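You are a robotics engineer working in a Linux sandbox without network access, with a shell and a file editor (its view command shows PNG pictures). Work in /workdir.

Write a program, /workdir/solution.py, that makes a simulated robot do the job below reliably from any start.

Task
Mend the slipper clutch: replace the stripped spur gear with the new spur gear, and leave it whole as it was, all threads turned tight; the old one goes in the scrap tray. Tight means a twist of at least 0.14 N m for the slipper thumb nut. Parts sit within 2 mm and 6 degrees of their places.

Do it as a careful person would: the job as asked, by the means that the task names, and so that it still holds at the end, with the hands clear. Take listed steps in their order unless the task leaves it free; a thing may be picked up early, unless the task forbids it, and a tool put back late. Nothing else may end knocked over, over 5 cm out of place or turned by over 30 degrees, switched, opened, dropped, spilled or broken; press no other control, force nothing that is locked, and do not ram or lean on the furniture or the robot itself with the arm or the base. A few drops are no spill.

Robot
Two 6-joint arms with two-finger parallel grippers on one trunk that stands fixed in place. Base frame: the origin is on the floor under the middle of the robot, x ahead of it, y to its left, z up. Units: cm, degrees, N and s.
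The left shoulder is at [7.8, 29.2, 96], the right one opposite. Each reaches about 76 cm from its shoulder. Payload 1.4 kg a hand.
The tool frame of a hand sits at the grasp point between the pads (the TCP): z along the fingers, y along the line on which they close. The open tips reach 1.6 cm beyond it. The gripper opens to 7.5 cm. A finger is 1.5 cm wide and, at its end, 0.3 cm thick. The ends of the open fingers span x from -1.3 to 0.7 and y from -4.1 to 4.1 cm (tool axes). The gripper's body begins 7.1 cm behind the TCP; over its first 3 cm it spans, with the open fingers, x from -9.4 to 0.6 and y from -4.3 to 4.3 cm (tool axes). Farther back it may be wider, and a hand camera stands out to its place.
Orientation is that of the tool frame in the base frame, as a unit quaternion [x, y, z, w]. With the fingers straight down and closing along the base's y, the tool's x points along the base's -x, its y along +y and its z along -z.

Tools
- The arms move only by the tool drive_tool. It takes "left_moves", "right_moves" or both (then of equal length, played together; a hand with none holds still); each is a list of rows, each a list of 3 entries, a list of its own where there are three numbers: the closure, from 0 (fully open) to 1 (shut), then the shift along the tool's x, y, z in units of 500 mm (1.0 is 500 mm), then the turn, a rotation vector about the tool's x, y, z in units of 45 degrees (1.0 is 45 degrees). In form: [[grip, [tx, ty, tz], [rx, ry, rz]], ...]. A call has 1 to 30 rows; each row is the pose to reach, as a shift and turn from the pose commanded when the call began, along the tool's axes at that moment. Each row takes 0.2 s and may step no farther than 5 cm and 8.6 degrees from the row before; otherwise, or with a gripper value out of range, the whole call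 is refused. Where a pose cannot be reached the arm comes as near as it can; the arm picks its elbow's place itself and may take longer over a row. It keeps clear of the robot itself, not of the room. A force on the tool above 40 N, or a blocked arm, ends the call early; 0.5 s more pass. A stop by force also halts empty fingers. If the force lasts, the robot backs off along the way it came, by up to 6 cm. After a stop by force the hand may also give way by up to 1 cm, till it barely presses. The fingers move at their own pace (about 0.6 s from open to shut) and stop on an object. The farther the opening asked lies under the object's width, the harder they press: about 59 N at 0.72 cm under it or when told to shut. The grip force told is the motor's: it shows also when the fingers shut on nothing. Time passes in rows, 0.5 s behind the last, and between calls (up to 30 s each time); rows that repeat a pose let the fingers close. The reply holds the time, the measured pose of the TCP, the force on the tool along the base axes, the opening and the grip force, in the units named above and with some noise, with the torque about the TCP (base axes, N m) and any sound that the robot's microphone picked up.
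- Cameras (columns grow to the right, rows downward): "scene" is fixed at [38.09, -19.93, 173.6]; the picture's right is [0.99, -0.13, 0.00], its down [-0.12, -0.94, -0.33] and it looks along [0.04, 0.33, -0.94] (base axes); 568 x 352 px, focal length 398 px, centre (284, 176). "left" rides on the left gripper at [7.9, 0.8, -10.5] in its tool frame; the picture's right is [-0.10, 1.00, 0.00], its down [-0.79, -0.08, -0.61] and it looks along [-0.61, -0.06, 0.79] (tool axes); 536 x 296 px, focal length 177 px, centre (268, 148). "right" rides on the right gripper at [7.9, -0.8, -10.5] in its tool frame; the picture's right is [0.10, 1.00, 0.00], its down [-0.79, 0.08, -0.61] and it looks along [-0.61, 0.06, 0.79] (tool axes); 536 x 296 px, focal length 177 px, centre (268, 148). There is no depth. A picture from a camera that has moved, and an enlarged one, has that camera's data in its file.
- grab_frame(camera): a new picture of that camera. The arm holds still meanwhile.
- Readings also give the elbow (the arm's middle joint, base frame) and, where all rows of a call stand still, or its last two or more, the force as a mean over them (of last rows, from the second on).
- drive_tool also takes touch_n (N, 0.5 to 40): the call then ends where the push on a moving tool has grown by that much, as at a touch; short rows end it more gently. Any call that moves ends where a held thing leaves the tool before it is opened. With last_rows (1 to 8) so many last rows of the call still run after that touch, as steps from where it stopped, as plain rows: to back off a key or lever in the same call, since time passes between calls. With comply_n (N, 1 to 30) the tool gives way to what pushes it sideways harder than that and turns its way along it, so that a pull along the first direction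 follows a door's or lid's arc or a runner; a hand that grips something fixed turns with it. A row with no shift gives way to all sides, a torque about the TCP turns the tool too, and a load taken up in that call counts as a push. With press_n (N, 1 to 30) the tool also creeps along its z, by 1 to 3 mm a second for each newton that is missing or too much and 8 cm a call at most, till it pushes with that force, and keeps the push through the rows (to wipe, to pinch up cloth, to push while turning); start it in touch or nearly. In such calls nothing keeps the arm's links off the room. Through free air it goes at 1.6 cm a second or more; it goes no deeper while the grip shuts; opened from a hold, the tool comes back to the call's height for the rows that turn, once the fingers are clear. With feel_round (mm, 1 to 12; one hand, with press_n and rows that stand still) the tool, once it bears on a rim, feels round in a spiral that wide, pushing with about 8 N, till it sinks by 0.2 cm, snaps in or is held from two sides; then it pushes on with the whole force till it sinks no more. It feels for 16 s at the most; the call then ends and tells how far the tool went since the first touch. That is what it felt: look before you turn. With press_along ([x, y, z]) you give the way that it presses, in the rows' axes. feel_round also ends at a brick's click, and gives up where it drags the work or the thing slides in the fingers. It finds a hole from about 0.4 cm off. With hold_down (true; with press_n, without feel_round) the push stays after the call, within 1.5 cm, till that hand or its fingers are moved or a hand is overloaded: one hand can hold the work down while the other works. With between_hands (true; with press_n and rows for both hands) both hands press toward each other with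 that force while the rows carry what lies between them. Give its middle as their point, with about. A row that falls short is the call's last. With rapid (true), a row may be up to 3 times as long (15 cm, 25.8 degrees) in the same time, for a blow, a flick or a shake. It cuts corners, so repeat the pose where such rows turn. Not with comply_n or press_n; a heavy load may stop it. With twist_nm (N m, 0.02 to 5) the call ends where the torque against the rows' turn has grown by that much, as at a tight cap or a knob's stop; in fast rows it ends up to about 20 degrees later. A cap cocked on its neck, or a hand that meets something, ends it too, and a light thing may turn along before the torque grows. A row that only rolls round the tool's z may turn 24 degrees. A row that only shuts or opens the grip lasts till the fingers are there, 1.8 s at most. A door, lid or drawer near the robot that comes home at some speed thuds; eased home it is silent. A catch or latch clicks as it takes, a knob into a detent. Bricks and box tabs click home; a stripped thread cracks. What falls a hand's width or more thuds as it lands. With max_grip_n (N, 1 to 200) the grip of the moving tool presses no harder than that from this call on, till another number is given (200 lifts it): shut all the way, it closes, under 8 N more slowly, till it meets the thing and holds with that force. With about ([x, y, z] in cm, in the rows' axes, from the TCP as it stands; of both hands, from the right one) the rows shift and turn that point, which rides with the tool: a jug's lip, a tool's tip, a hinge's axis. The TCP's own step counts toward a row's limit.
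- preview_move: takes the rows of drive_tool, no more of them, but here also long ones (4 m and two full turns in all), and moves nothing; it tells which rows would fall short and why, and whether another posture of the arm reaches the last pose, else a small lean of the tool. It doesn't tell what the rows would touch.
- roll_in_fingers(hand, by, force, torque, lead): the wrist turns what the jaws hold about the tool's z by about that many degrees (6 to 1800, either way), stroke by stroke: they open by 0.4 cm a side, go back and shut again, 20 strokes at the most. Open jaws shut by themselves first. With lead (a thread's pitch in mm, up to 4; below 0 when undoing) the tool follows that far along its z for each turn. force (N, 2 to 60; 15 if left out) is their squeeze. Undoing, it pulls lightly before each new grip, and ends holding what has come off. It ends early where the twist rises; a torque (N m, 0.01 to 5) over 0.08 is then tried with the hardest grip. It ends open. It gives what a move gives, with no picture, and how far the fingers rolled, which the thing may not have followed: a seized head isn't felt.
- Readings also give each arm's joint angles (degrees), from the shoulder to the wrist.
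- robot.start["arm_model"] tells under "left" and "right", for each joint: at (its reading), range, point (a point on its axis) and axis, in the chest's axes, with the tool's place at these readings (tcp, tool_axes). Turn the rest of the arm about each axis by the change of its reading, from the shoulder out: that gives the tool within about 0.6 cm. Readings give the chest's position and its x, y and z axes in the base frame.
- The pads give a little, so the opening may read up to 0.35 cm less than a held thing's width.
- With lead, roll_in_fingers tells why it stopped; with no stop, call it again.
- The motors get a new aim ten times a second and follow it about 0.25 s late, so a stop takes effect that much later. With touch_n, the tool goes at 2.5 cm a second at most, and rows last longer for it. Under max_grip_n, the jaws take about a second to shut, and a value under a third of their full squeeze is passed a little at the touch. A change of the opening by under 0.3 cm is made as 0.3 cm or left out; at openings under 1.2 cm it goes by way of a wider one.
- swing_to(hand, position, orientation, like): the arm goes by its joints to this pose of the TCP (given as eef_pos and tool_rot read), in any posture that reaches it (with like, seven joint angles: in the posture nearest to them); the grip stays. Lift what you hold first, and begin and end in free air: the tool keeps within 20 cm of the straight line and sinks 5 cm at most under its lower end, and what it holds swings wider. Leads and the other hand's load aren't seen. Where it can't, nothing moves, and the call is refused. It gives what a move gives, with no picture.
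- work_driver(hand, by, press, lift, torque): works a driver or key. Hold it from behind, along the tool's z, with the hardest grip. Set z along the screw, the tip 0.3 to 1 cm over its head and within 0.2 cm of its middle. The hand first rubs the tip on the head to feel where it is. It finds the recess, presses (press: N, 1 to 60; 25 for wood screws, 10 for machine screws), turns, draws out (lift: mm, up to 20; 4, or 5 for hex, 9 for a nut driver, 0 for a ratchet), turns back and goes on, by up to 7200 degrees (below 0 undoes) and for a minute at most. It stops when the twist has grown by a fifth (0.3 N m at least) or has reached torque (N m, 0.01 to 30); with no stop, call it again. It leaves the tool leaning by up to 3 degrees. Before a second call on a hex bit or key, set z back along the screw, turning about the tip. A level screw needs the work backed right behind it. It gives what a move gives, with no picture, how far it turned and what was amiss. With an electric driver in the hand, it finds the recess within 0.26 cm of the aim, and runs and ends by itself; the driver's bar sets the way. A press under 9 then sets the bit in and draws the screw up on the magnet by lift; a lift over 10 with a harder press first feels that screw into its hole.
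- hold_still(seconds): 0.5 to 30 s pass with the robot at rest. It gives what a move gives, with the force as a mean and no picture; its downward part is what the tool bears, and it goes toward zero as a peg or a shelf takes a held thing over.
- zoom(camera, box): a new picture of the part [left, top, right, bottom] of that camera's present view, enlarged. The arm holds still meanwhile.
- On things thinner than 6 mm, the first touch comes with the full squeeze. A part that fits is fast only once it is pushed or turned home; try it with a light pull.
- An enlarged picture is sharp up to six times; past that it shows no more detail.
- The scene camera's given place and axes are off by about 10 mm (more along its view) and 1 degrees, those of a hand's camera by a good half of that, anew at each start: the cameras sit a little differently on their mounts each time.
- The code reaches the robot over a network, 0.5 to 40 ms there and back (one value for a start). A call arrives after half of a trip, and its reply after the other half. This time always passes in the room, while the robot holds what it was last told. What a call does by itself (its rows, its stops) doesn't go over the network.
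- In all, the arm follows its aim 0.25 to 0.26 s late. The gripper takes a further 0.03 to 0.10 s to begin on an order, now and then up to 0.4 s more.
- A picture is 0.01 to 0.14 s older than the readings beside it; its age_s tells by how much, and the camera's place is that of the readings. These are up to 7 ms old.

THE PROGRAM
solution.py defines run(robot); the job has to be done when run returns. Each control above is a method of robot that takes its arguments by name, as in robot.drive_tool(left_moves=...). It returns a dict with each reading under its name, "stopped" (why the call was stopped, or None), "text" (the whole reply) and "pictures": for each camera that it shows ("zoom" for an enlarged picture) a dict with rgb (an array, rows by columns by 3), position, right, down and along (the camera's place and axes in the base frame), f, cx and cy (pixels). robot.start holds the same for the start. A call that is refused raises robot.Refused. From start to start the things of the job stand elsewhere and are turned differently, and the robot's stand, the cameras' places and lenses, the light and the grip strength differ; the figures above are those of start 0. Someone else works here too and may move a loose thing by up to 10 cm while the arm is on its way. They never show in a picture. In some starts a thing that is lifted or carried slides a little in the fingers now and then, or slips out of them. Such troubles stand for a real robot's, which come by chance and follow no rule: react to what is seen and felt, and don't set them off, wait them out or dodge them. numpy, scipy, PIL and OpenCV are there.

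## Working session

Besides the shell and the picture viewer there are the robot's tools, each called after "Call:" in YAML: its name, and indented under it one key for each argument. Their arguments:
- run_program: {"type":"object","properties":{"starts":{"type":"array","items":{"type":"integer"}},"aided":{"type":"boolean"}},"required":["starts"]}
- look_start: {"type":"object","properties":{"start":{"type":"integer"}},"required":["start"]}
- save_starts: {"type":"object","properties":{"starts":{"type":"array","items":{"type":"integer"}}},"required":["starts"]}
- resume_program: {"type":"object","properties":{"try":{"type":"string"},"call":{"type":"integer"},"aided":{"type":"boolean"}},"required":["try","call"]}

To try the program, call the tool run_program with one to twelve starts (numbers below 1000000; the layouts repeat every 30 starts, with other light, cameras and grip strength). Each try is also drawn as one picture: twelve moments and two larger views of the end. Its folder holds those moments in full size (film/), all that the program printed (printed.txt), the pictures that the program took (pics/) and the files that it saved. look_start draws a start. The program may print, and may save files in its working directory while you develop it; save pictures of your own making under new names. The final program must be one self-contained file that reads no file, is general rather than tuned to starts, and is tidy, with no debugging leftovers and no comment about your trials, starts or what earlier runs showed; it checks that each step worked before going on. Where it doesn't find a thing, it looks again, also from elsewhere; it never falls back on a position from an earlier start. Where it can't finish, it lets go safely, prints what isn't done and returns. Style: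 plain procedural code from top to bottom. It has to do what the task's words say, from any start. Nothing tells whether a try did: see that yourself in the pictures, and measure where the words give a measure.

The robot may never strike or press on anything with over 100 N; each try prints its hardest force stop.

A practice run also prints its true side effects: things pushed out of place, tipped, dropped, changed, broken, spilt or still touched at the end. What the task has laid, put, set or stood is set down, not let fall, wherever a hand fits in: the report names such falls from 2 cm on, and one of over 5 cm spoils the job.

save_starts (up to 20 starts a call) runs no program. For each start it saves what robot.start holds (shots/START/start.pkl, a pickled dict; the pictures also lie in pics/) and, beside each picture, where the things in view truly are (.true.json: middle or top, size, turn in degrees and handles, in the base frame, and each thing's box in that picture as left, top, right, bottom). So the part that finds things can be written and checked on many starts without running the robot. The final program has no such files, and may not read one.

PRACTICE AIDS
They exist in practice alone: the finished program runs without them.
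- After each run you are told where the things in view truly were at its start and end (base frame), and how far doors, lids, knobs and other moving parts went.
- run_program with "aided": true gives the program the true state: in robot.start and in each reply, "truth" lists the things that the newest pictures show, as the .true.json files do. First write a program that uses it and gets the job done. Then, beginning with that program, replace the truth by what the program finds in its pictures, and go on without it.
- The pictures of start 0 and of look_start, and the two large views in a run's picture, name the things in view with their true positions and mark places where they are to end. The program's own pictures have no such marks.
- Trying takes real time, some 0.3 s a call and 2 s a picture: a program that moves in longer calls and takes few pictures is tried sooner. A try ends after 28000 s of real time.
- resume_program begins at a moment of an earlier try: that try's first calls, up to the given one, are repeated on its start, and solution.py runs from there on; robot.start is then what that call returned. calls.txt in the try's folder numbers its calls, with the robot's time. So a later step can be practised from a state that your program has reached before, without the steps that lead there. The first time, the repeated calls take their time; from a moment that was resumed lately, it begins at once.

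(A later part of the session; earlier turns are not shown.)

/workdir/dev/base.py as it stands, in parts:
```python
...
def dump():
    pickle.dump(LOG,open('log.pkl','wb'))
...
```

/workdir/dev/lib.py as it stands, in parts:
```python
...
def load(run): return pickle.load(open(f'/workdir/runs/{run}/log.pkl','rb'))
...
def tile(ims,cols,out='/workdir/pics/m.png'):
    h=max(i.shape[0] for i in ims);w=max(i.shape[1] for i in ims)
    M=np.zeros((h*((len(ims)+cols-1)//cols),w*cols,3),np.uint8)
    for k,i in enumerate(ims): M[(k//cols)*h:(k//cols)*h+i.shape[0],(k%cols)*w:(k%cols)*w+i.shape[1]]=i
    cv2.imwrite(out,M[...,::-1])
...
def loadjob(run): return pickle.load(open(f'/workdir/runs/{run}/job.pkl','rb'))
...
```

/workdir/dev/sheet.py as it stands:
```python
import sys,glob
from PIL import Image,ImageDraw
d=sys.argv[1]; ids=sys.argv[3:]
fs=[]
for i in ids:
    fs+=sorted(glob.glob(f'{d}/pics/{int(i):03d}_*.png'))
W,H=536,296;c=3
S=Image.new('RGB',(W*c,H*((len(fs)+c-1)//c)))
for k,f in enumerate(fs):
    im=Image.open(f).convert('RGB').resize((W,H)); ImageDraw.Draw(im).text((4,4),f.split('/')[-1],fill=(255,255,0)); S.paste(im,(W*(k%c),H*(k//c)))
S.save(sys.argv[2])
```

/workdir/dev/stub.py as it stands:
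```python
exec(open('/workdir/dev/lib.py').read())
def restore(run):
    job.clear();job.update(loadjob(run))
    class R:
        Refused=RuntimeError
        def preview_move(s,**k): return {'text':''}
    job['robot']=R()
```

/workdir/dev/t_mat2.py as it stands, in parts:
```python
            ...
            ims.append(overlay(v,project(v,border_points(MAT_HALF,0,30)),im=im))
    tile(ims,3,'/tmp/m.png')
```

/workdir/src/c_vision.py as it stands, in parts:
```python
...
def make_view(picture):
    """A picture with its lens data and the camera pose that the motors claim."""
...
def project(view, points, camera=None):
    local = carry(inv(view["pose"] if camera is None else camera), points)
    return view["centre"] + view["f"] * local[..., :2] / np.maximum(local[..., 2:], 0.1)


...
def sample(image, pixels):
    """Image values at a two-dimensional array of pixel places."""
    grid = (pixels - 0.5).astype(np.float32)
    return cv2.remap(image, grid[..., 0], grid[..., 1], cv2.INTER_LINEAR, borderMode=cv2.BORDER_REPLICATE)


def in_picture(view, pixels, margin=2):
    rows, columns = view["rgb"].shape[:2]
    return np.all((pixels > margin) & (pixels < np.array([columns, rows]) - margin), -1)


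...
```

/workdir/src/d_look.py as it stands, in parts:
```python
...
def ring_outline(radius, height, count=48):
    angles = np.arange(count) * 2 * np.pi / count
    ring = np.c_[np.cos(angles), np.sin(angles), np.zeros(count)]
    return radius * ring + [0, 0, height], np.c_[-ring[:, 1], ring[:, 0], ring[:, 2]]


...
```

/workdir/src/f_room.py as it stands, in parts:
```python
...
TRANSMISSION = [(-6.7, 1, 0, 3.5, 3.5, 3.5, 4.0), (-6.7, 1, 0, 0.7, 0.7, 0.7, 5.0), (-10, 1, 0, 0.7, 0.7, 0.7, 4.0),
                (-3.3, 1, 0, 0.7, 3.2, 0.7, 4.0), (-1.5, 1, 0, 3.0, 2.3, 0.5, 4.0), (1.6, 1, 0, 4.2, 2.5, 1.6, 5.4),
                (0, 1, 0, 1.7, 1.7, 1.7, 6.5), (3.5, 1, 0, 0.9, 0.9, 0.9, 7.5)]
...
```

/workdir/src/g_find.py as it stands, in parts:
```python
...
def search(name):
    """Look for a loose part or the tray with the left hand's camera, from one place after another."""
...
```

Call:
run_program:
  starts: [300,301,302,303,304,305,306,307,308,309,310,311]
  aided: true

```text
start 300: the program ran to its end; ended at 701 s after 411 calls; force stops 0; side effects: none; picture: runs/048_start300/film.png
truly, at the start (base frame, cm): new spur gear middle [44.3, -4.8, 77.0], turned -91.0 degrees; outer slipper plate middle [45.0, 13.2, 84.5], turned -45.0 degrees; slipper thumb nut middle [45.0, 13.2, 86.9], turned -45.0 degrees; stripped spur gear middle [45.0, 13.2, 83.5], turned -45.0 degrees; scrap tray top [57.1, 4.0, 77.0], turned -45.0 degrees; transmission middle [43.3, 14.9, 81.9], turned -45.0 degrees; repair board middle [44.3, 12.5, 76.2], turned -45.0 degrees; scrap tray middle [57.1, 4.0, 77.8], turned -45.0 degrees; slipper leaflet middle [65.8, 34.5, 88.3], turned -56.0 degrees
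truly, at the end (base frame, cm): new spur gear middle [45.1, 13.2, 83.5], turned -75.0 degrees; outer slipper plate middle [45.0, 13.2, 84.5], turned -48.0 degrees; slipper spring middle [45.0, 13.2, 85.7], turned -37.0 degrees; slipper thumb nut middle [45.0, 13.2, 86.9], turned -78.0 degrees; stripped spur gear middle [56.9, 4.1, 77.4], turned -25.0 degrees; scrap tray top [57.1, 4.0, 77.0], turned -45.0 degrees; transmission middle [43.3, 15.0, 81.9], turned -45.0 degrees; repair board middle [44.3, 12.5, 76.2], turned -45.0 degrees
The nut holds against a twist of 0.28 N m.

start 301: the program ran to its end; ended at 703 s after 422 calls; force stops 0; side effects: none; picture: runs/048_start301/film.png
truly, at the start (base frame, cm): new spur gear middle [52.2, -5.0, 77.0], turned 128.0 degrees; outer slipper plate middle [48.6, 9.7, 84.5], turned -45.0 degrees; slipper thumb nut middle [48.6, 9.7, 86.9], turned -45.0 degrees; stripped spur gear middle [48.6, 9.7, 83.5], turned -45.0 degrees; scrap tray top [60.6, 0.5, 77.0], turned -45.0 degrees; transmission middle [46.9, 11.4, 81.9], turned -45.0 degrees; repair board middle [47.9, 9.0, 76.2], turned -45.0 degrees; scrap tray middle [60.6, 0.5, 77.8], turned -45.0 degrees; slipper leaflet middle [68.5, 27.7, 88.3], turned -54.0 degrees
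truly, at the end (base frame, cm): new spur gear middle [48.6, 9.7, 83.5], turned 97.0 degrees; outer slipper plate middle [48.6, 9.7, 84.5], turned -48.0 degrees; slipper spring middle [48.6, 9.7, 85.7], turned -37.0 degrees; slipper thumb nut middle [48.6, 9.7, 86.9], turned -61.0 degrees; stripped spur gear middle [60.3, 0.5, 77.4], turned -25.0 degrees; scrap tray top [60.6, 0.5, 77.0], turned -45.0 degrees; transmission middle [46.9, 11.4, 81.9], turned -45.0 degrees; repair board middle [47.9, 9.0, 76.2], turned -45.0 degrees
Setback: the nut is not where it was
The nut holds against a twist of 0.27 N m.

start 302: the program ran to its end; ended at 679 s after 398 calls; force stops 0; side effects: none; picture: runs/048_start302/film.png
truly, at the start (base frame, cm): new spur gear middle [47.9, 12.0, 77.0], turned 145.0 degrees; outer slipper plate middle [52.1, 20.3, 84.5], turned -45.0 degrees; slipper thumb nut middle [52.1, 20.3, 86.9], turned -45.0 degrees; stripped spur gear middle [52.1, 20.3, 83.5], turned -45.0 degrees; scrap tray top [64.1, 11.1, 77.0], turned -45.0 degrees; transmission middle [50.4, 22.0, 81.9], turned -45.0 degrees; repair board middle [51.4, 19.6, 76.2], turned -45.0 degrees; scrap tray middle [64.1, 11.1, 77.8], turned -45.0 degrees
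truly, at the end (base frame, cm): new spur gear middle [52.1, 20.3, 83.5], turned 159.0 degrees; outer slipper plate middle [52.1, 20.2, 84.5], turned -48.0 degrees; slipper spring middle [52.1, 20.2, 85.7], turned -47.0 degrees; slipper thumb nut middle [52.2, 20.3, 86.9], turned -61.0 degrees; stripped spur gear middle [63.8, 11.0, 77.4], turned -35.0 degrees; scrap tray top [64.2, 11.1, 77.0], turned -45.0 degrees; transmission middle [50.5, 22.0, 81.9], turned -45.0 degrees; repair board middle [51.4, 19.6, 76.2], turned -45.0 degrees
The nut holds against a twist of 0.29 N m.

start 303: the program ran to its end; ended at 671 s after 391 calls; force stops 0; side effects: none; picture: runs/048_start303/film.png
truly, at the start (base frame, cm): new spur gear middle [31.5, 10.0, 77.0], turned -51.0 degrees; outer slipper plate middle [41.5, 16.8, 84.5], turned -45.0 degrees; slipper thumb nut middle [41.5, 16.8, 86.9], turned -45.0 degrees; stripped spur gear middle [41.5, 16.8, 83.5], turned -45.0 degrees; scrap tray top [53.5, 7.6, 77.0], turned -45.0 degrees; transmission middle [39.8, 18.5, 81.9], turned -45.0 degrees; repair board middle [40.8, 16.1, 76.2], turned -45.0 degrees; slipper leaflet middle [62.9, 37.4, 88.3], turned -52.0 degrees; scrap tray middle [53.5, 7.6, 77.8], turned -45.0 degrees
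truly, at the end (base frame, cm): new spur gear middle [41.6, 16.7, 83.5], turned -44.0 degrees; outer slipper plate middle [41.5, 16.8, 84.5], turned -38.0 degrees; slipper spring middle [41.6, 16.8, 85.7], turned -57.0 degrees; slipper thumb nut middle [41.5, 16.7, 86.9], turned -43.0 degrees; stripped spur gear middle [53.8, 7.3, 77.4], turned -35.0 degrees; scrap tray top [53.5, 7.6, 77.0], turned -45.0 degrees; transmission middle [39.8, 18.5, 81.9], turned -45.0 degrees; repair board middle [40.8, 16.0, 76.2], turned -45.0 degrees; slipper leaflet middle [62.9, 37.4, 88.3], turned -52.0 degrees; scrap tray middle [53.5, 7.6, 77.8], turned -45.0 degrees
The nut holds against a twist of 0.27 N m.

start 304: the program ran to its end; ended at 682 s after 403 calls; force stops 0; side effects: none; picture: runs/048_start304/film.png
truly, at the start (base frame, cm): new spur gear middle [56.6, 21.8, 77.0], turned 108.0 degrees; outer slipper plate middle [48.6, 16.8, 84.5], turned -45.0 degrees; slipper thumb nut middle [48.6, 16.8, 86.9], turned -45.0 degrees; stripped spur gear middle [48.6, 16.8, 83.5], turned -45.0 degrees; scrap tray top [60.6, 7.6, 77.0], turned -45.0 degrees; transmission middle [46.9, 18.5, 81.9], turned -45.0 degrees; repair board middle [47.9, 16.1, 76.2], turned -45.0 degrees; slipper leaflet middle [68.9, 37.4, 88.3], turned -42.0 degrees; scrap tray middle [60.6, 7.6, 77.8], turned -45.0 degrees
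truly, at the end (base frame, cm): new spur gear middle [48.6, 16.8, 83.5], turned 126.0 degrees; outer slipper plate middle [48.6, 16.8, 84.5], turned -49.0 degrees; slipper spring middle [48.6, 16.7, 85.7], turned -56.0 degrees; slipper thumb nut middle [48.6, 16.7, 86.9], turned -57.0 degrees; stripped spur gear middle [60.5, 7.6, 77.4], turned -25.0 degrees; scrap tray top [60.6, 7.6, 77.0], turned -45.0 degrees; transmission middle [46.9, 18.5, 81.9], turned -45.0 degrees; repair board middle [47.9, 16.0, 76.2], turned -45.0 degrees
The nut holds against a twist of 0.29 N m.

start 305: the program ran to its end; ended at 718 s after 422 calls; force stops 0; side effects: none; picture: runs/048_start305/film.png
truly, at the start (base frame, cm): new spur gear middle [46.8, 1.7, 77.0], turned 116.0 degrees; outer slipper plate middle [52.1, 13.2, 84.5], turned -45.0 degrees; slipper thumb nut middle [52.1, 13.2, 86.9], turned -45.0 degrees; stripped spur gear middle [52.1, 13.2, 83.5], turned -45.0 degrees; scrap tray top [64.1, 4.0, 77.0], turned -45.0 degrees; transmission middle [50.4, 14.9, 81.9], turned -45.0 degrees; repair board middle [51.4, 12.5, 76.2], turned -45.0 degrees; scrap tray middle [64.1, 4.0, 77.8], turned -45.0 degrees
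truly, at the end (base frame, cm): new spur gear middle [52.2, 13.2, 83.5], turned 123.0 degrees; outer slipper plate middle [52.2, 13.2, 84.5], turned -38.0 degrees; slipper spring middle [52.1, 13.2, 85.7], turned -30.0 degrees; slipper thumb nut middle [52.1, 13.2, 86.9], turned -69.0 degrees; stripped spur gear middle [63.8, 4.2, 77.4], turned -25.0 degrees; scrap tray top [64.1, 4.0, 77.0], turned -45.0 degrees; transmission middle [50.4, 14.9, 81.9], turned -45.0 degrees; repair board middle [51.4, 12.5, 76.2], turned -45.0 degrees
Setback: the spring is not where it was
The nut holds against a twist of 0.27 N m.

start 306: the program ran to its end; ended at 716 s after 433 calls; force stops 0; side effects: none; picture: runs/048_start306/film.png
truly, at the start (base frame, cm): new spur gear middle [39.4, -6.9, 77.0], turned -72.0 degrees; outer slipper plate middle [45.0, 6.2, 84.5], turned -45.0 degrees; slipper thumb nut middle [45.0, 6.2, 86.9], turned -45.0 degrees; stripped spur gear middle [45.0, 6.2, 83.5], turned -45.0 degrees; scrap tray top [57.1, -3.0, 77.0], turned -45.0 degrees; transmission middle [43.3, 7.9, 81.9], turned -45.0 degrees; repair board middle [44.3, 5.4, 76.2], turned -45.0 degrees; scrap tray middle [57.1, -3.0, 77.8], turned -45.0 degrees; slipper leaflet middle [71.1, 22.4, 88.3], turned -50.0 degrees
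truly, at the end (base frame, cm): new spur gear middle [45.1, 6.2, 83.5], turned -74.0 degrees; outer slipper plate middle [45.0, 6.2, 84.5], turned -37.0 degrees; slipper spring middle [45.1, 6.2, 85.7], turned -55.0 degrees; slipper thumb nut middle [45.1, 6.1, 86.9], turned -39.0 degrees; stripped spur gear middle [56.8, -2.8, 77.4], turned -77.0 degrees; scrap tray top [57.1, -3.0, 77.0], turned -45.0 degrees; transmission middle [43.4, 7.9, 81.9], turned -45.0 degrees; repair board middle [44.3, 5.4, 76.2], turned -45.0 degrees
Setback: the plate is not where it was
The nut holds against a twist of 0.28 N m.

start 307: the program ran to its end; ended at 480 s after 332 calls; force stops 0; side effects: none; picture: runs/048_start307/film.png
truly, at the start (base frame, cm): new spur gear middle [41.9, 14.2, 77.0], turned 113.0 degrees; outer slipper plate middle [52.1, 20.3, 84.5], turned -45.0 degrees; slipper thumb nut middle [52.1, 20.3, 86.9], turned -45.0 degrees; stripped spur gear middle [52.1, 20.3, 83.5], turned -45.0 degrees; scrap tray top [64.1, 11.1, 77.0], turned -45.0 degrees; transmission middle [50.4, 22.0, 81.9], turned -45.0 degrees; repair board middle [51.4, 19.6, 76.2], turned -45.0 degrees; scrap tray middle [64.1, 11.1, 77.8], turned -45.0 degrees
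truly, at the end (base frame, cm): new spur gear middle [52.1, 20.4, 83.5], turned 129.0 degrees; outer slipper plate middle [52.1, 20.3, 84.5], turned -49.0 degrees; slipper spring middle [43.0, 24.6, 77.2], turned -72.0 degrees; slipper thumb nut middle [50.9, 32.8, 77.1], turned 4.0 degrees; stripped spur gear middle [64.0, 11.1, 77.4], turned -31.0 degrees; scrap tray top [64.1, 11.1, 77.0], turned -45.0 degrees; transmission middle [50.4, 22.0, 81.9], turned -45.0 degrees; repair board middle [51.4, 19.6, 76.2], turned -45.0 degrees
Setback: the spring is not where it was
Setback: no hand can get at the spring
Setback: no hand can get at the spring
Setback: no hand can get at the spring
Setback: no hand can get at the spring
Setback: no hand can get at the spring
Setback: no hand can get at the spring
Not done: put the spring back; screw the thumb nut tight

start 308: the program ran to its end; ended at 714 s after 415 calls; force stops 0; side effects: none; picture: runs/048_start308/film.png
truly, at the start (base frame, cm): inner slipper plate middle [52.1, 13.2, 82.7], turned -45.0 degrees; new spur gear middle [46.0, -0.7, 76.9], turned -140.0 degrees; outer slipper plate middle [52.1, 13.2, 84.5], turned -45.0 degrees; slipper thumb nut middle [52.1, 13.2, 86.9], turned -45.0 degrees; stripped spur gear middle [52.1, 13.2, 83.5], turned -45.0 degrees; scrap tray top [64.1, 4.0, 77.0], turned -45.0 degrees; transmission middle [50.4, 14.9, 81.9], turned -45.0 degrees; repair board middle [51.4, 12.5, 76.2], turned -45.0 degrees; scrap tray middle [64.1, 4.0, 77.8], turned -45.0 degrees
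truly, at the end (base frame, cm): new spur gear middle [52.1, 13.2, 83.5], turned -61.0 degrees; outer slipper plate middle [52.1, 13.2, 84.5], turned -51.0 degrees; slipper spring middle [52.1, 13.2, 85.7], turned -59.0 degrees; slipper thumb nut middle [52.1, 13.2, 86.9], turned -61.0 degrees; stripped spur gear middle [63.8, 4.1, 77.4], turned -31.0 degrees; scrap tray top [64.1, 4.0, 77.0], turned -45.0 degrees; transmission middle [50.4, 14.9, 81.9], turned -45.0 degrees; repair board middle [51.4, 12.5, 76.2], turned -45.0 degrees
The nut holds against a twist of 0.28 N m.

start 309: the program ran to its end; ended at 687 s after 412 calls; force stops 0; side effects: none; picture: runs/048_start309/film.png
truly, at the start (base frame, cm): new spur gear middle [42.1, 0.1, 77.0], turned -108.0 degrees; outer slipper plate middle [41.5, 16.8, 84.5], turned -45.0 degrees; slipper thumb nut middle [41.5, 16.8, 86.9], turned -45.0 degrees; stripped spur gear middle [41.5, 16.8, 83.5], turned -45.0 degrees; scrap tray top [53.5, 7.6, 77.0], turned -45.0 degrees; transmission middle [39.8, 18.5, 81.9], turned -45.0 degrees; repair board middle [40.8, 16.1, 76.2], turned -45.0 degrees; slipper leaflet middle [60.6, 38.4, 88.3], turned -39.0 degrees; scrap tray middle [53.5, 7.6, 77.8], turned -45.0 degrees
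truly, at the end (base frame, cm): new spur gear middle [41.6, 16.7, 83.5], turned -84.0 degrees; outer slipper plate middle [41.6, 16.7, 84.5], turned -51.0 degrees; slipper spring middle [41.5, 16.8, 85.7], turned -52.0 degrees; slipper thumb nut middle [41.5, 16.7, 86.9], turned -55.0 degrees; stripped spur gear middle [53.1, 7.6, 77.4], turned -35.0 degrees; scrap tray top [53.5, 7.6, 77.0], turned -45.0 degrees; transmission middle [39.8, 18.5, 81.9], turned -45.0 degrees; repair board middle [40.8, 16.1, 76.2], turned -45.0 degrees; slipper leaflet middle [60.6, 38.4, 88.3], turned -39.0 degrees
The nut holds against a twist of 0.27 N m.

start 310: the program ran to its end; ended at 711 s after 404 calls; force stops 0; side effects: none; picture: runs/048_start310/film.png
truly, at the start (base frame, cm): new spur gear middle [42.3, -13.2, 76.4], turned -80.0 degrees; outer slipper plate middle [45.0, 6.2, 84.5], turned -45.0 degrees; slipper thumb nut middle [45.0, 6.2, 86.9], turned -45.0 degrees; stripped spur gear middle [45.0, 6.2, 83.5], turned -45.0 degrees; scrap tray top [57.1, -3.0, 77.0], turned -45.0 degrees; transmission middle [43.3, 7.9, 81.9], turned -45.0 degrees; repair board middle [44.3, 5.4, 76.2], turned -45.0 degrees; scrap tray middle [57.1, -3.0, 77.8], turned -45.0 degrees; slipper leaflet middle [69.3, 28.2, 88.3], turned -40.0 degrees
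truly, at the end (base frame, cm): new spur gear middle [45.1, 6.2, 83.5], turned -47.0 degrees; outer slipper plate middle [45.1, 6.1, 84.5], turned -42.0 degrees; slipper spring middle [45.0, 6.2, 85.7], turned -36.0 degrees; slipper thumb nut middle [45.0, 6.2, 86.9], turned -34.0 degrees; stripped spur gear middle [56.1, -2.3, 77.4], turned -75.0 degrees; scrap tray top [57.1, -3.0, 77.0], turned -45.0 degrees; transmission middle [43.3, 7.9, 81.9], turned -45.0 degrees; repair board middle [44.3, 5.5, 76.2], turned -45.0 degrees; slipper leaflet middle [69.3, 28.2, 88.3], turned -40.0 degrees
The nut holds against a twist of 0.29 N m.

start 311: the program ran to its end; ended at 704 s after 409 calls; force stops 0; side effects: none; picture: runs/048_start311/film.png
truly, at the start (base frame, cm): new spur gear middle [42.6, -2.9, 77.0], turned 66.0 degrees; outer slipper plate middle [45.0, 13.2, 84.5], turned -45.0 degrees; slipper thumb nut middle [45.0, 13.2, 86.9], turned -45.0 degrees; stripped spur gear middle [45.0, 13.2, 83.5], turned -45.0 degrees; scrap tray top [57.1, 4.0, 77.0], turned -45.0 degrees; transmission middle [43.3, 14.9, 81.9], turned -45.0 degrees; repair board middle [44.3, 12.5, 76.2], turned -45.0 degrees; scrap tray middle [57.1, 4.0, 77.8], turned -45.0 degrees; slipper leaflet middle [62.1, 39.3, 88.3], turned -62.0 degrees
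truly, at the end (base frame, cm): new spur gear middle [45.1, 13.2, 83.5], turned 79.0 degrees; outer slipper plate middle [45.1, 13.2, 84.5], turned -48.0 degrees; slipper spring middle [45.1, 13.2, 85.7], turned -49.0 degrees; slipper thumb nut middle [45.1, 13.2, 86.9], turned -68.0 degrees; stripped spur gear middle [56.6, 3.9, 77.4], turned -25.0 degrees; scrap tray top [57.1, 4.0, 77.0], turned -45.0 degrees; transmission middle [43.4, 14.9, 81.9], turned -45.0 degrees; repair board middle [44.3, 12.5, 76.2], turned -45.0 degrees; slipper leaflet middle [62.1, 39.3, 88.3], turned -62.0 degrees
The nut holds against a twist of 0.29 N m.
```

```bash
cd /workdir && grep -n "put the spring back" -A16 runs/048_start307/notes.txt | cut -c1-200; grep "down spring" runs/048_start307/notes.txt; ls runs/048_start307/pics | tail -4; tail -3 runs/048_start307/notes.txt
```

```text
150:[254] t=393.8 ===== put the spring back
151-[255] t=395.0 reset 0.15 None
152-[259] t=400.4 locate left [ 0.006  0.132  0.051  0.026 -0.229  0.291]
153-[260] t=400.4 loose spring [-10.193  -7.769  -0.   ] 0.0 0.07 <spring [-9.48, -2.4, 0.6] y-72 t0>
154-[260] t=400.4 SETBACK the spring is not where it was <spring [-9.48, -2.4, 0.6] y-72 t0>
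155-[261] t=401.9 reset 0.17 None
156-[262] t=402.6 reset 0.19 None
157-[266] t=406.1 locate left [-0.093  0.139  0.166  0.281 -0.218  0.006]
158-[267] t=406.1 tray [14.687  2.795  0.365] 0.85 0.97 0.67 <tray [14.99, 2.97, 1.2] y-45 t0>
159-[267] t=406.1 tray [14.672  2.798 -0.432] 0.86 0.96 0.67 <tray [14.99, 2.97, 1.2] y-45 t0>
160-[270] t=408.9 locate left [ 0.216 -0.496  0.08   0.212 -0.263 -0.247]
161-[271] t=408.9 tray [14.492  2.842  2.871] 0.83 0.91 0.59 <tray [14.99, 2.97, 1.2] y-45 t0>
162-[271] t=408.9 tray [14.47   2.804  2.814] 0.83 0.91 0.59 <tray [14.99, 2.97, 1.2] y-45 t0>
163-[272] t=408.9 loose spring [-9.553 -2.413 -0.   ] 0.0 0.73 <spring [-9.48, -2.4, 0.6] y-72 t0>
164-[273] t=410.5 reset 0.16 None
165-[273] t=410.5 SETBACK no hand can get at the spring <spring [-9.48, -2.4, 0.6] y-72 t0>
166-[274] t=414.9 reset 0.15 None
[128] t=248.6 down spring [-10.     -7.411  -0.056] [-10.   -7.5   0. ] <spring [-9.97, -7.57, 0.7] y-80 t0>
370_left.json
370_left.png
371_zoom.json
371_zoom.png
[330] t=472.4 reset 0.25 None
[330] t=472.4 SETBACK no hand can get at the spring <spring [-9.48, -2.4, 0.6] y-72 t0>
[331] t=476.9 reset 0.15 None
```

```bash
cd /workdir && ls runs/048_start307/film; python3 - <<'E'
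from PIL import Image
im=Image.open('/workdir/runs/048_start307/film.png');print(im.size);im.crop((0,600,640,1000)).resize((1280,800)).save('/tmp/c.png')
E
```

```text
00_0s.png
01_26s.png
02_50s.png
03_74s.png
04_98s.png
05_124s.png
06_153s.png
07_200s.png
08_249s.png
09_310s.png
10_391s.png
11_480s.png
(1280, 1000)
```

View /tmp/c.png

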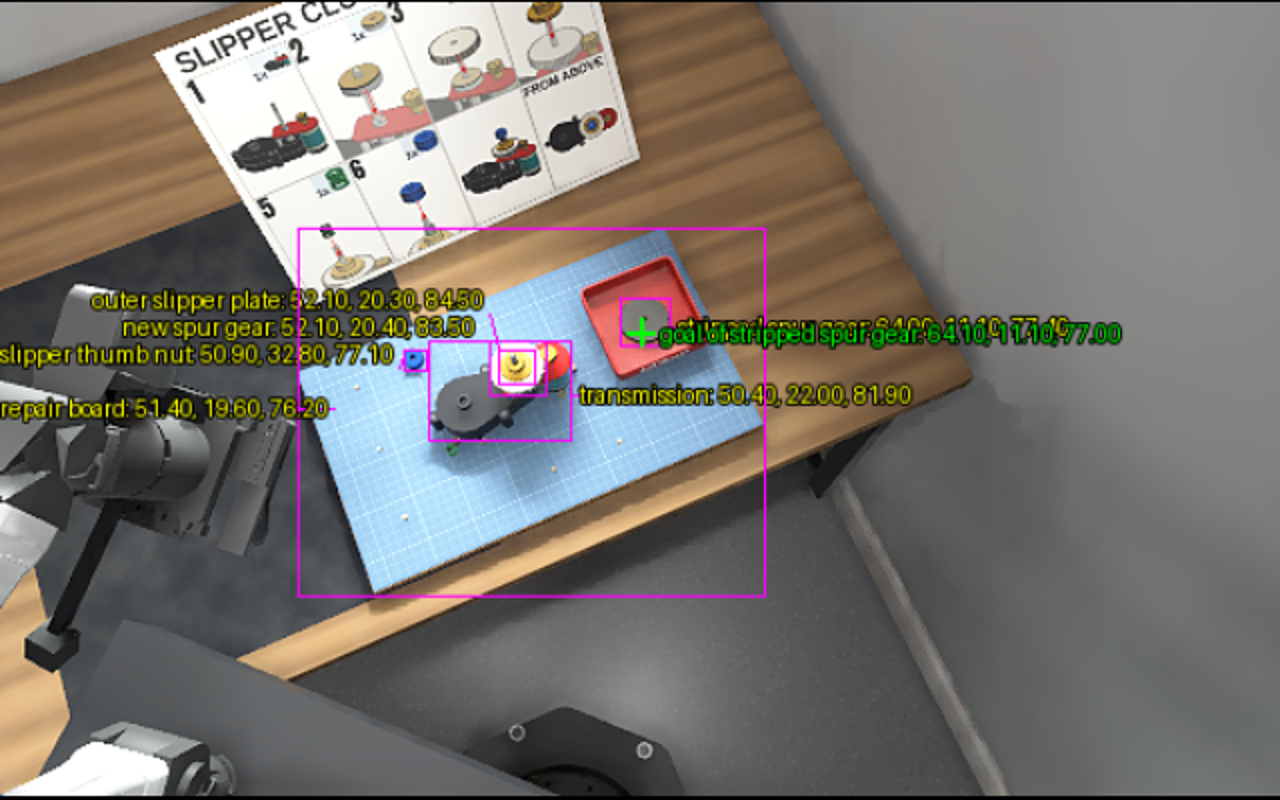

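```bash
cd /workdir && cat > /tmp/t.py <<'E'
import glob,re,numpy as np
seen={}
tot=set()
for f in sorted(glob.glob('runs/*/notes.txt')):
    s=int(re.search(r'start(\d+)',f).group(1)); run=int(f[5:8])
    t=open(f).read()
    if 'DROP' in t or 'SPOILT' in t or 'LEANED' in t or run<20: continue
    if 'screw the thumb' in t or 'spring back' in t: tot.add(s)
    last={}
    for line in t.splitlines():
        for m in re.finditer(r'<(nut|spring|plate|new gear|tray) \[([-\d., ]+)\]',line):
            p=np.array(eval(m.group(2)));n=m.group(1)
            if p[2]<1.3 and (' down ' in line or 'loose' in line or 'tray' in line or 'SETBACK' in line):
                if n in last and np.linalg.norm(p-last[n])>1.5: seen[(s,n)]=(last[n],p)
                last[n]=p
            elif p[2]>2: last.pop(n,None)
print(len(tot),len(seen))
for k,(a,b) in sorted(seen.items(),key=lambda x:x[0][1]): print(k,a[:2],b[:2],b[2],round(np.linalg.norm((a-b)[:2]),1))
E
python3 /tmp/t.py; python3 dev/sheet.py runs/048_start307 /tmp/s.png $(ls runs/048_start307/pics/*.png | sed 's/.*\///;s/_.*//' | tail -7 | head -6)
```

```text
73 17
(38, 'new gear') [  5.52 -13.29] [  5.87 -11.24] 0.9 2.1
(22, 'nut') [3.54 9.05] [-1.2   6.58] 0.5 5.3
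(24, 'nut') [-5.66 -7.5 ] [-0.64 -4.6 ] 0.6 5.8
(34, 'nut') [-5.59 -7.57] [-12.37  -3.18] 0.5 8.1
(38, 'nut') [-10.11   8.98] [-5.23  6.08] 0.5 5.7
(96, 'nut') [-3.96  8.91] [ 1.7  10.32] 0.5 5.8
(301, 'nut') [-7.07 -7.5 ] [-13.51  -3.75] 0.5 7.5
(11, 'plate') [-0.99  9.05] [3.68 5.66] 0.6 5.8
(76, 'plate') [ 3.25 -6.08] [ 2.55 -3.39] 0.6 2.8
(89, 'plate') [-1.13  8.91] [-6.72  9.97] 0.6 5.7
(78, 'plate') [-14.42   4.53] [-14.85   6.36] 0.6 1.9
(219, 'plate') [3.54 8.91] [-0.71 10.32] 0.6 4.5
(306, 'plate') [3.46 8.98] [0.49 8.41] 0.6 3.0
(12, 'spring') [-5.44 -7.42] [-12.16  -5.94] 0.6 6.9
(14, 'spring') [-8.7   8.84] [-18.1    9.76] 0.6 9.4
(305, 'spring') [-11.38   7.57] [-2.97  8.91] 0.6 8.5
(307, 'spring') [-9.97 -7.57] [-9.48 -2.4 ] 0.6 5.2
```

View /tmp/s.png

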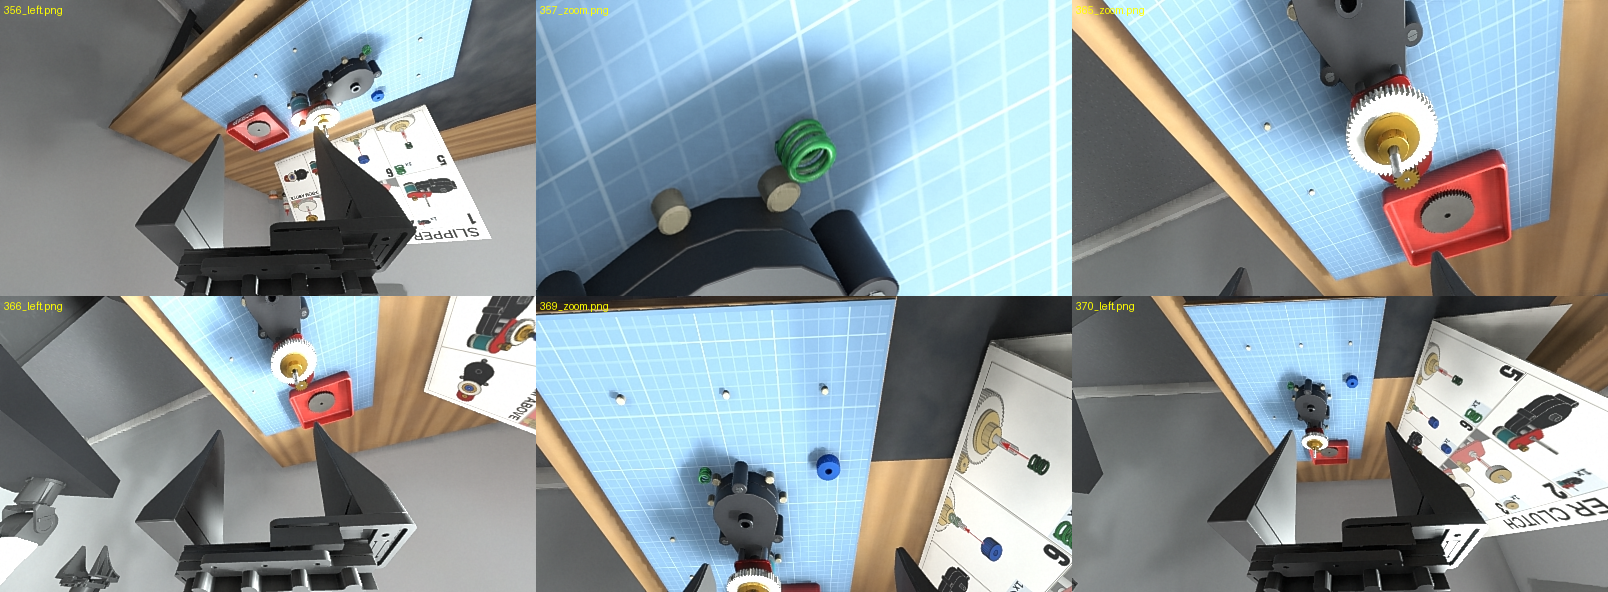

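```bash
cd /workdir && cat > /tmp/t.py <<'E'
exec(open('/workdir/dev/stub.py').read())
run='048_start307'
L=load(run);J=loadjob(run)
V=[]
for i,m in J['views'].items():
    p=list(L[i][2]['pictures'].values())[0]
    if 300<p['f']<400:
        v=make_view(p);v.update(m)
        pts=np.array([[-11,1,0],[-6,5,0],[-6,-3,0],[-6,1,4],[5,1,0],[2,-2,0],[2,4,0]])
        V.append((in_picture(v,project(v,pts)).sum(),i,v))
V=[x for x in V if x[0]>=6]
print([(n,i,v['pose'][:3,3].round(0).tolist()) for n,i,v in V][::2])
pickle.dump(V,open('/tmp/V.pkl','wb'))
E
python3 /tmp/t.py
```

```text
[(np.int64(6), 18, [-15.0, -12.0, 27.0]), (np.int64(7), 94, [0.0, -10.0, 21.0]), (np.int64(6), 266, [-14.0, -12.0, 27.0]), (np.int64(7), 279, [-9.0, -20.0, 27.0]), (np.int64(6), 301, [-14.0, -12.0, 27.0]), (np.int64(7), 314, [-5.0, -24.0, 27.0])]
```

```bash
cd /workdir && cat > /tmp/t.py <<'E'
exec(open('/workdir/dev/stub.py').read())
V=[]
pts=np.array([[-11,1,0],[-6,5,0],[-6,-3,0],[-6,1,4],[5,1,0],[2,-2,0],[2,4,0],[-10,1,4],[3.5,1,6]])
for run in ['048_start307','048_start305','048_start306','048_start301','048_start304','047_start70','047_start52']:
  L=load(run);J=loadjob(run)
  for i,m in J['views'].items():
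    p=list(L[i][2]['pictures'].values())[0]
    if 300<p['f']<400:
        v=make_view(p);v.update(m)
        V.append((in_picture(v,project(v,pts)),run,i,{k:v[k] for k in v if k!='soft'}))
pickle.dump(V,open('/tmp/V.pkl','wb'))
def pick(sel,target):
    c=[x for x in V if x[0][sel].all()]
    return min(c,key=lambda x:norm(x[3]['pose'][:3,3]-target))
def edges():
    P=[]
    for x,y,_,l,w,r,top in TRANSMISSION:
        ring=ring_outline(1,0,90)[0]
        q=np.sign(ring)*[l-r,w-r,0]+ring*r+[x,y,0]
        P+=[q+[0,0,top]]
    return np.vstack(P)
ims=[]
for sel,t in (([0,1,2,3,7],[-8,-10,14]),([0,1,2,3,7],[-16,1,14]),([0,1,2,3,7],[-8,10,14]),([4,5,6,8],[2,-12,12]),([4,5,6,8],[-5,10,14]),([4,5,6,8],[10,-6,16])):
    _,run,i,v=pick(sel,t);print(run,i,v['pose'][:3,3])
    im=cv2.resize(v['rgb'],None,fx=1.5,fy=1.5,interpolation=cv2.INTER_CUBIC)
    im=(255*(im/255.)**0.7).astype(np.uint8)
    for u,w in project(v,edges()): cv2.circle(im,(int(u*1.5),int(w*1.5)),0,(255,0,255),-1)
    ims.append(im)
tile(ims,2,'/tmp/m.png')
E
python3 /tmp/t.py
```

```text
048_start306 89 [-2.852 -8.512 19.994]
048_start306 89 [-2.852 -8.512 19.994]
048_start306 89 [-2.852 -8.512 19.994]
047_start52 87 [ 2.201 -8.893 19.609]
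048_start304 20 [-6.661  9.01  21.482]
047_start52 89 [ 2.202 -8.889 19.611]
```

View /tmp/m.png

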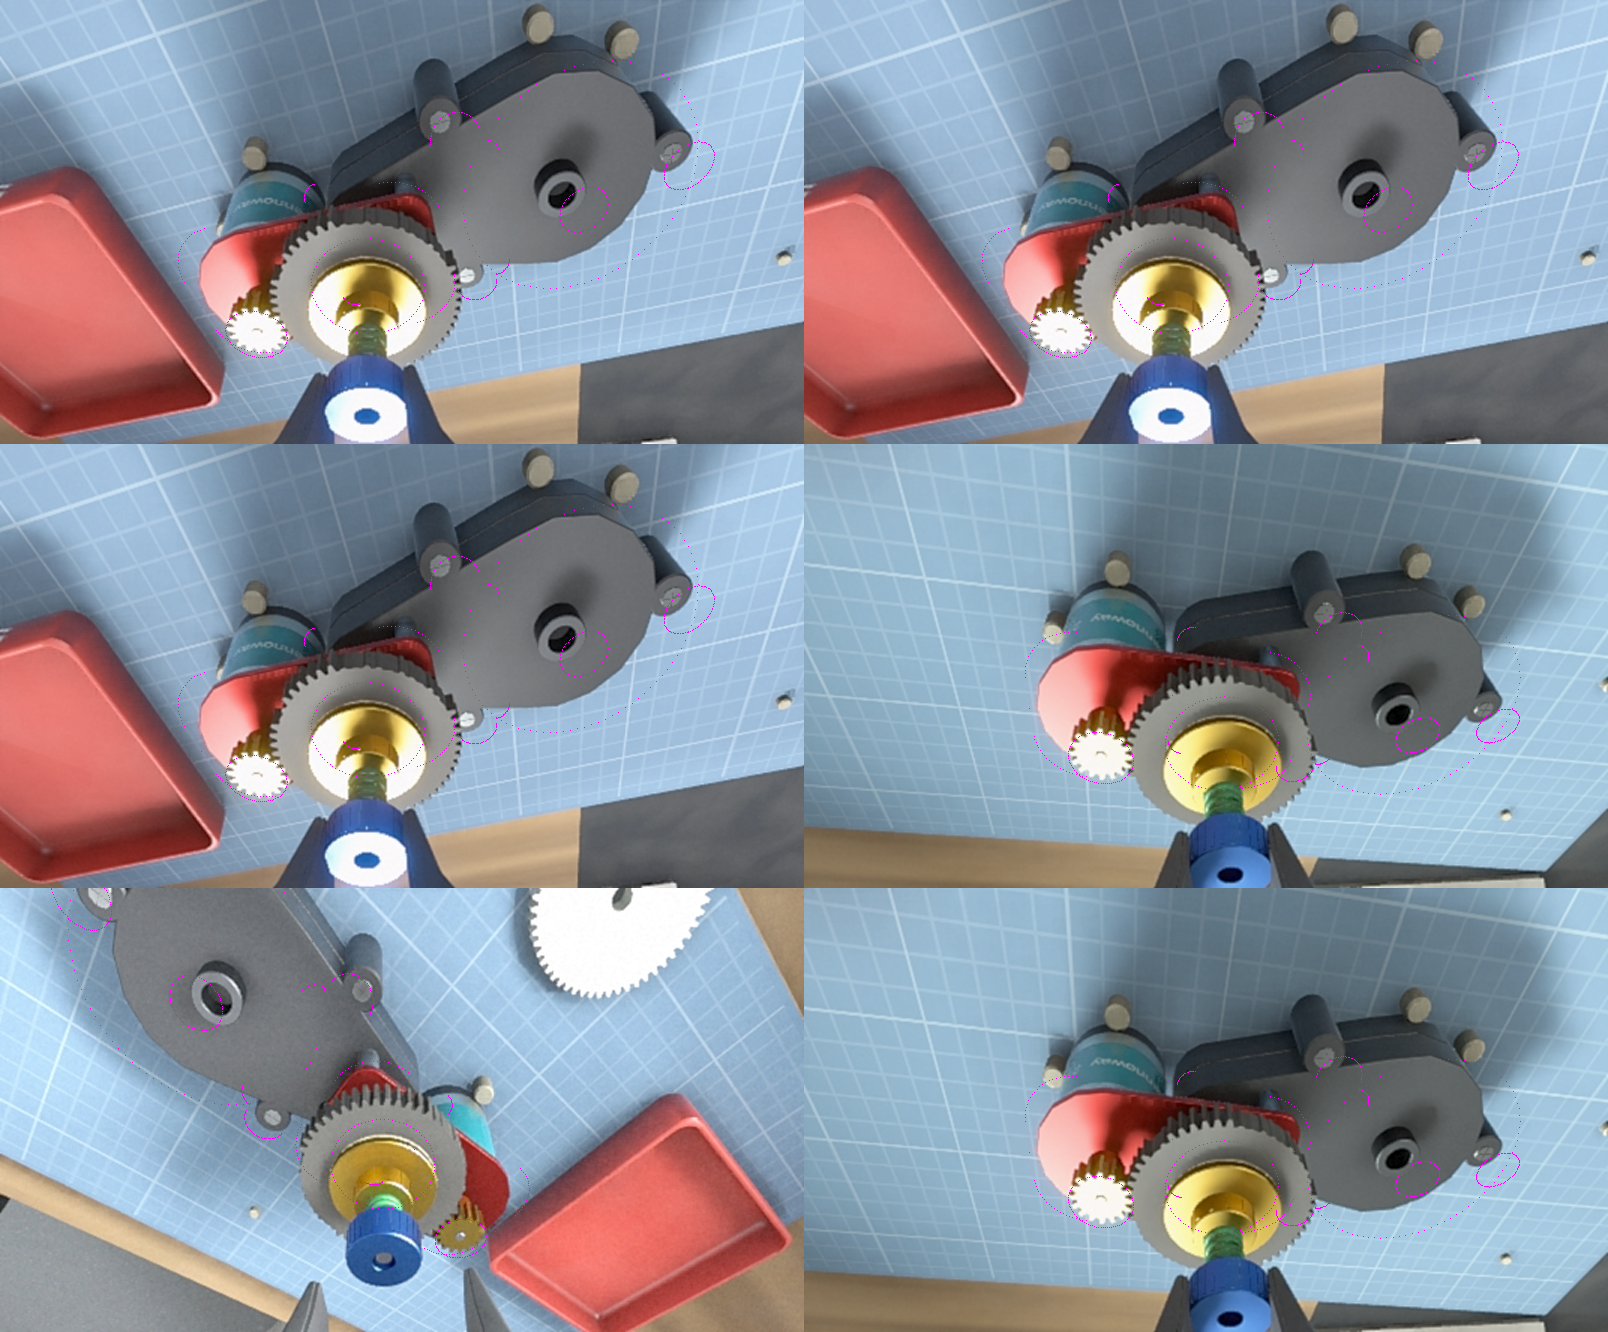

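```bash
cd /workdir && cat > /tmp/t.py <<'E'
exec(open('/workdir/dev/stub.py').read())
V=pickle.load(open('/tmp/V.pkl','rb'))
g=lambda r,i:[x[3] for x in V if x[1]==r and x[2]==i][0]
A,B,C=g('048_start306',89),g('047_start52',87),g('048_start304',20)
def tri(obs):
    r=least_squares(lambda p:np.concatenate([project(v,p)-np.array(u)/1.5 for v,u in obs]),[0,0,2.]);return r.x.round(2),np.abs(r.fun).max().round(1)
for n,o in dict(hub=[(A,(562,193)),(B,(591,269)),(C,(217,106))],end=[(A,(671,152)),(B,(680,265)),(C,(100,5))],near=[(A,(440,122)),(B,(521,170)),(C,(272,229))],far=[(A,(467,275)),(C,(362,102))],
  p1=[(A,(538,26)),(B,(610,118))],p2=[(A,(621,42)),(B,(666,160))],p3=[(A,(254,153)),(B,(313,126))],pin=[(A,(256,331)),(B,(297,312)),(C,(461,349))]).items(): print(n,*tri(o))
def rect(v,z):
    xs=np.arange(-12,8,1/40);ys=np.arange(6.5,-4.5,-1/40)
    P=np.stack(list(np.meshgrid(xs,ys))+[np.full((len(ys),len(xs)),z)],-1)
    im=sample(v['rgb'],project(v,P));im=(255*(im/255.)**0.7).astype(np.uint8)
    for x in range(-12,8):
        for y in range(-4,7): cv2.circle(im,(int((x+12)*40),int((6.5-y)*40)),3 if x%5==0 and y%5==0 else 1,(255,0,255),-1)
    return im
tile([rect(A,3.4),rect(C,3.4),rect(B,0),rect(C,0),rect(B,5.1),rect(C,5.1)],2,'/tmp/m.png')
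E
python3 /tmp/t.py
```

```text
hub [-6.33  1.04  3.7 ] 1.1
end [-9.83  0.97  3.01] 0.5
near [-2.98 -1.71  3.12] 0.8
far [-3.01  3.7   3.1 ] 0.1
p1 [-6.35 -2.46  0.25] 0.3
p2 [-8.75 -1.55  0.65] 0.0
p3 [ 3.52 -1.24  0.52] 0.9
pin [3.53 0.99 7.34] 0.6
```

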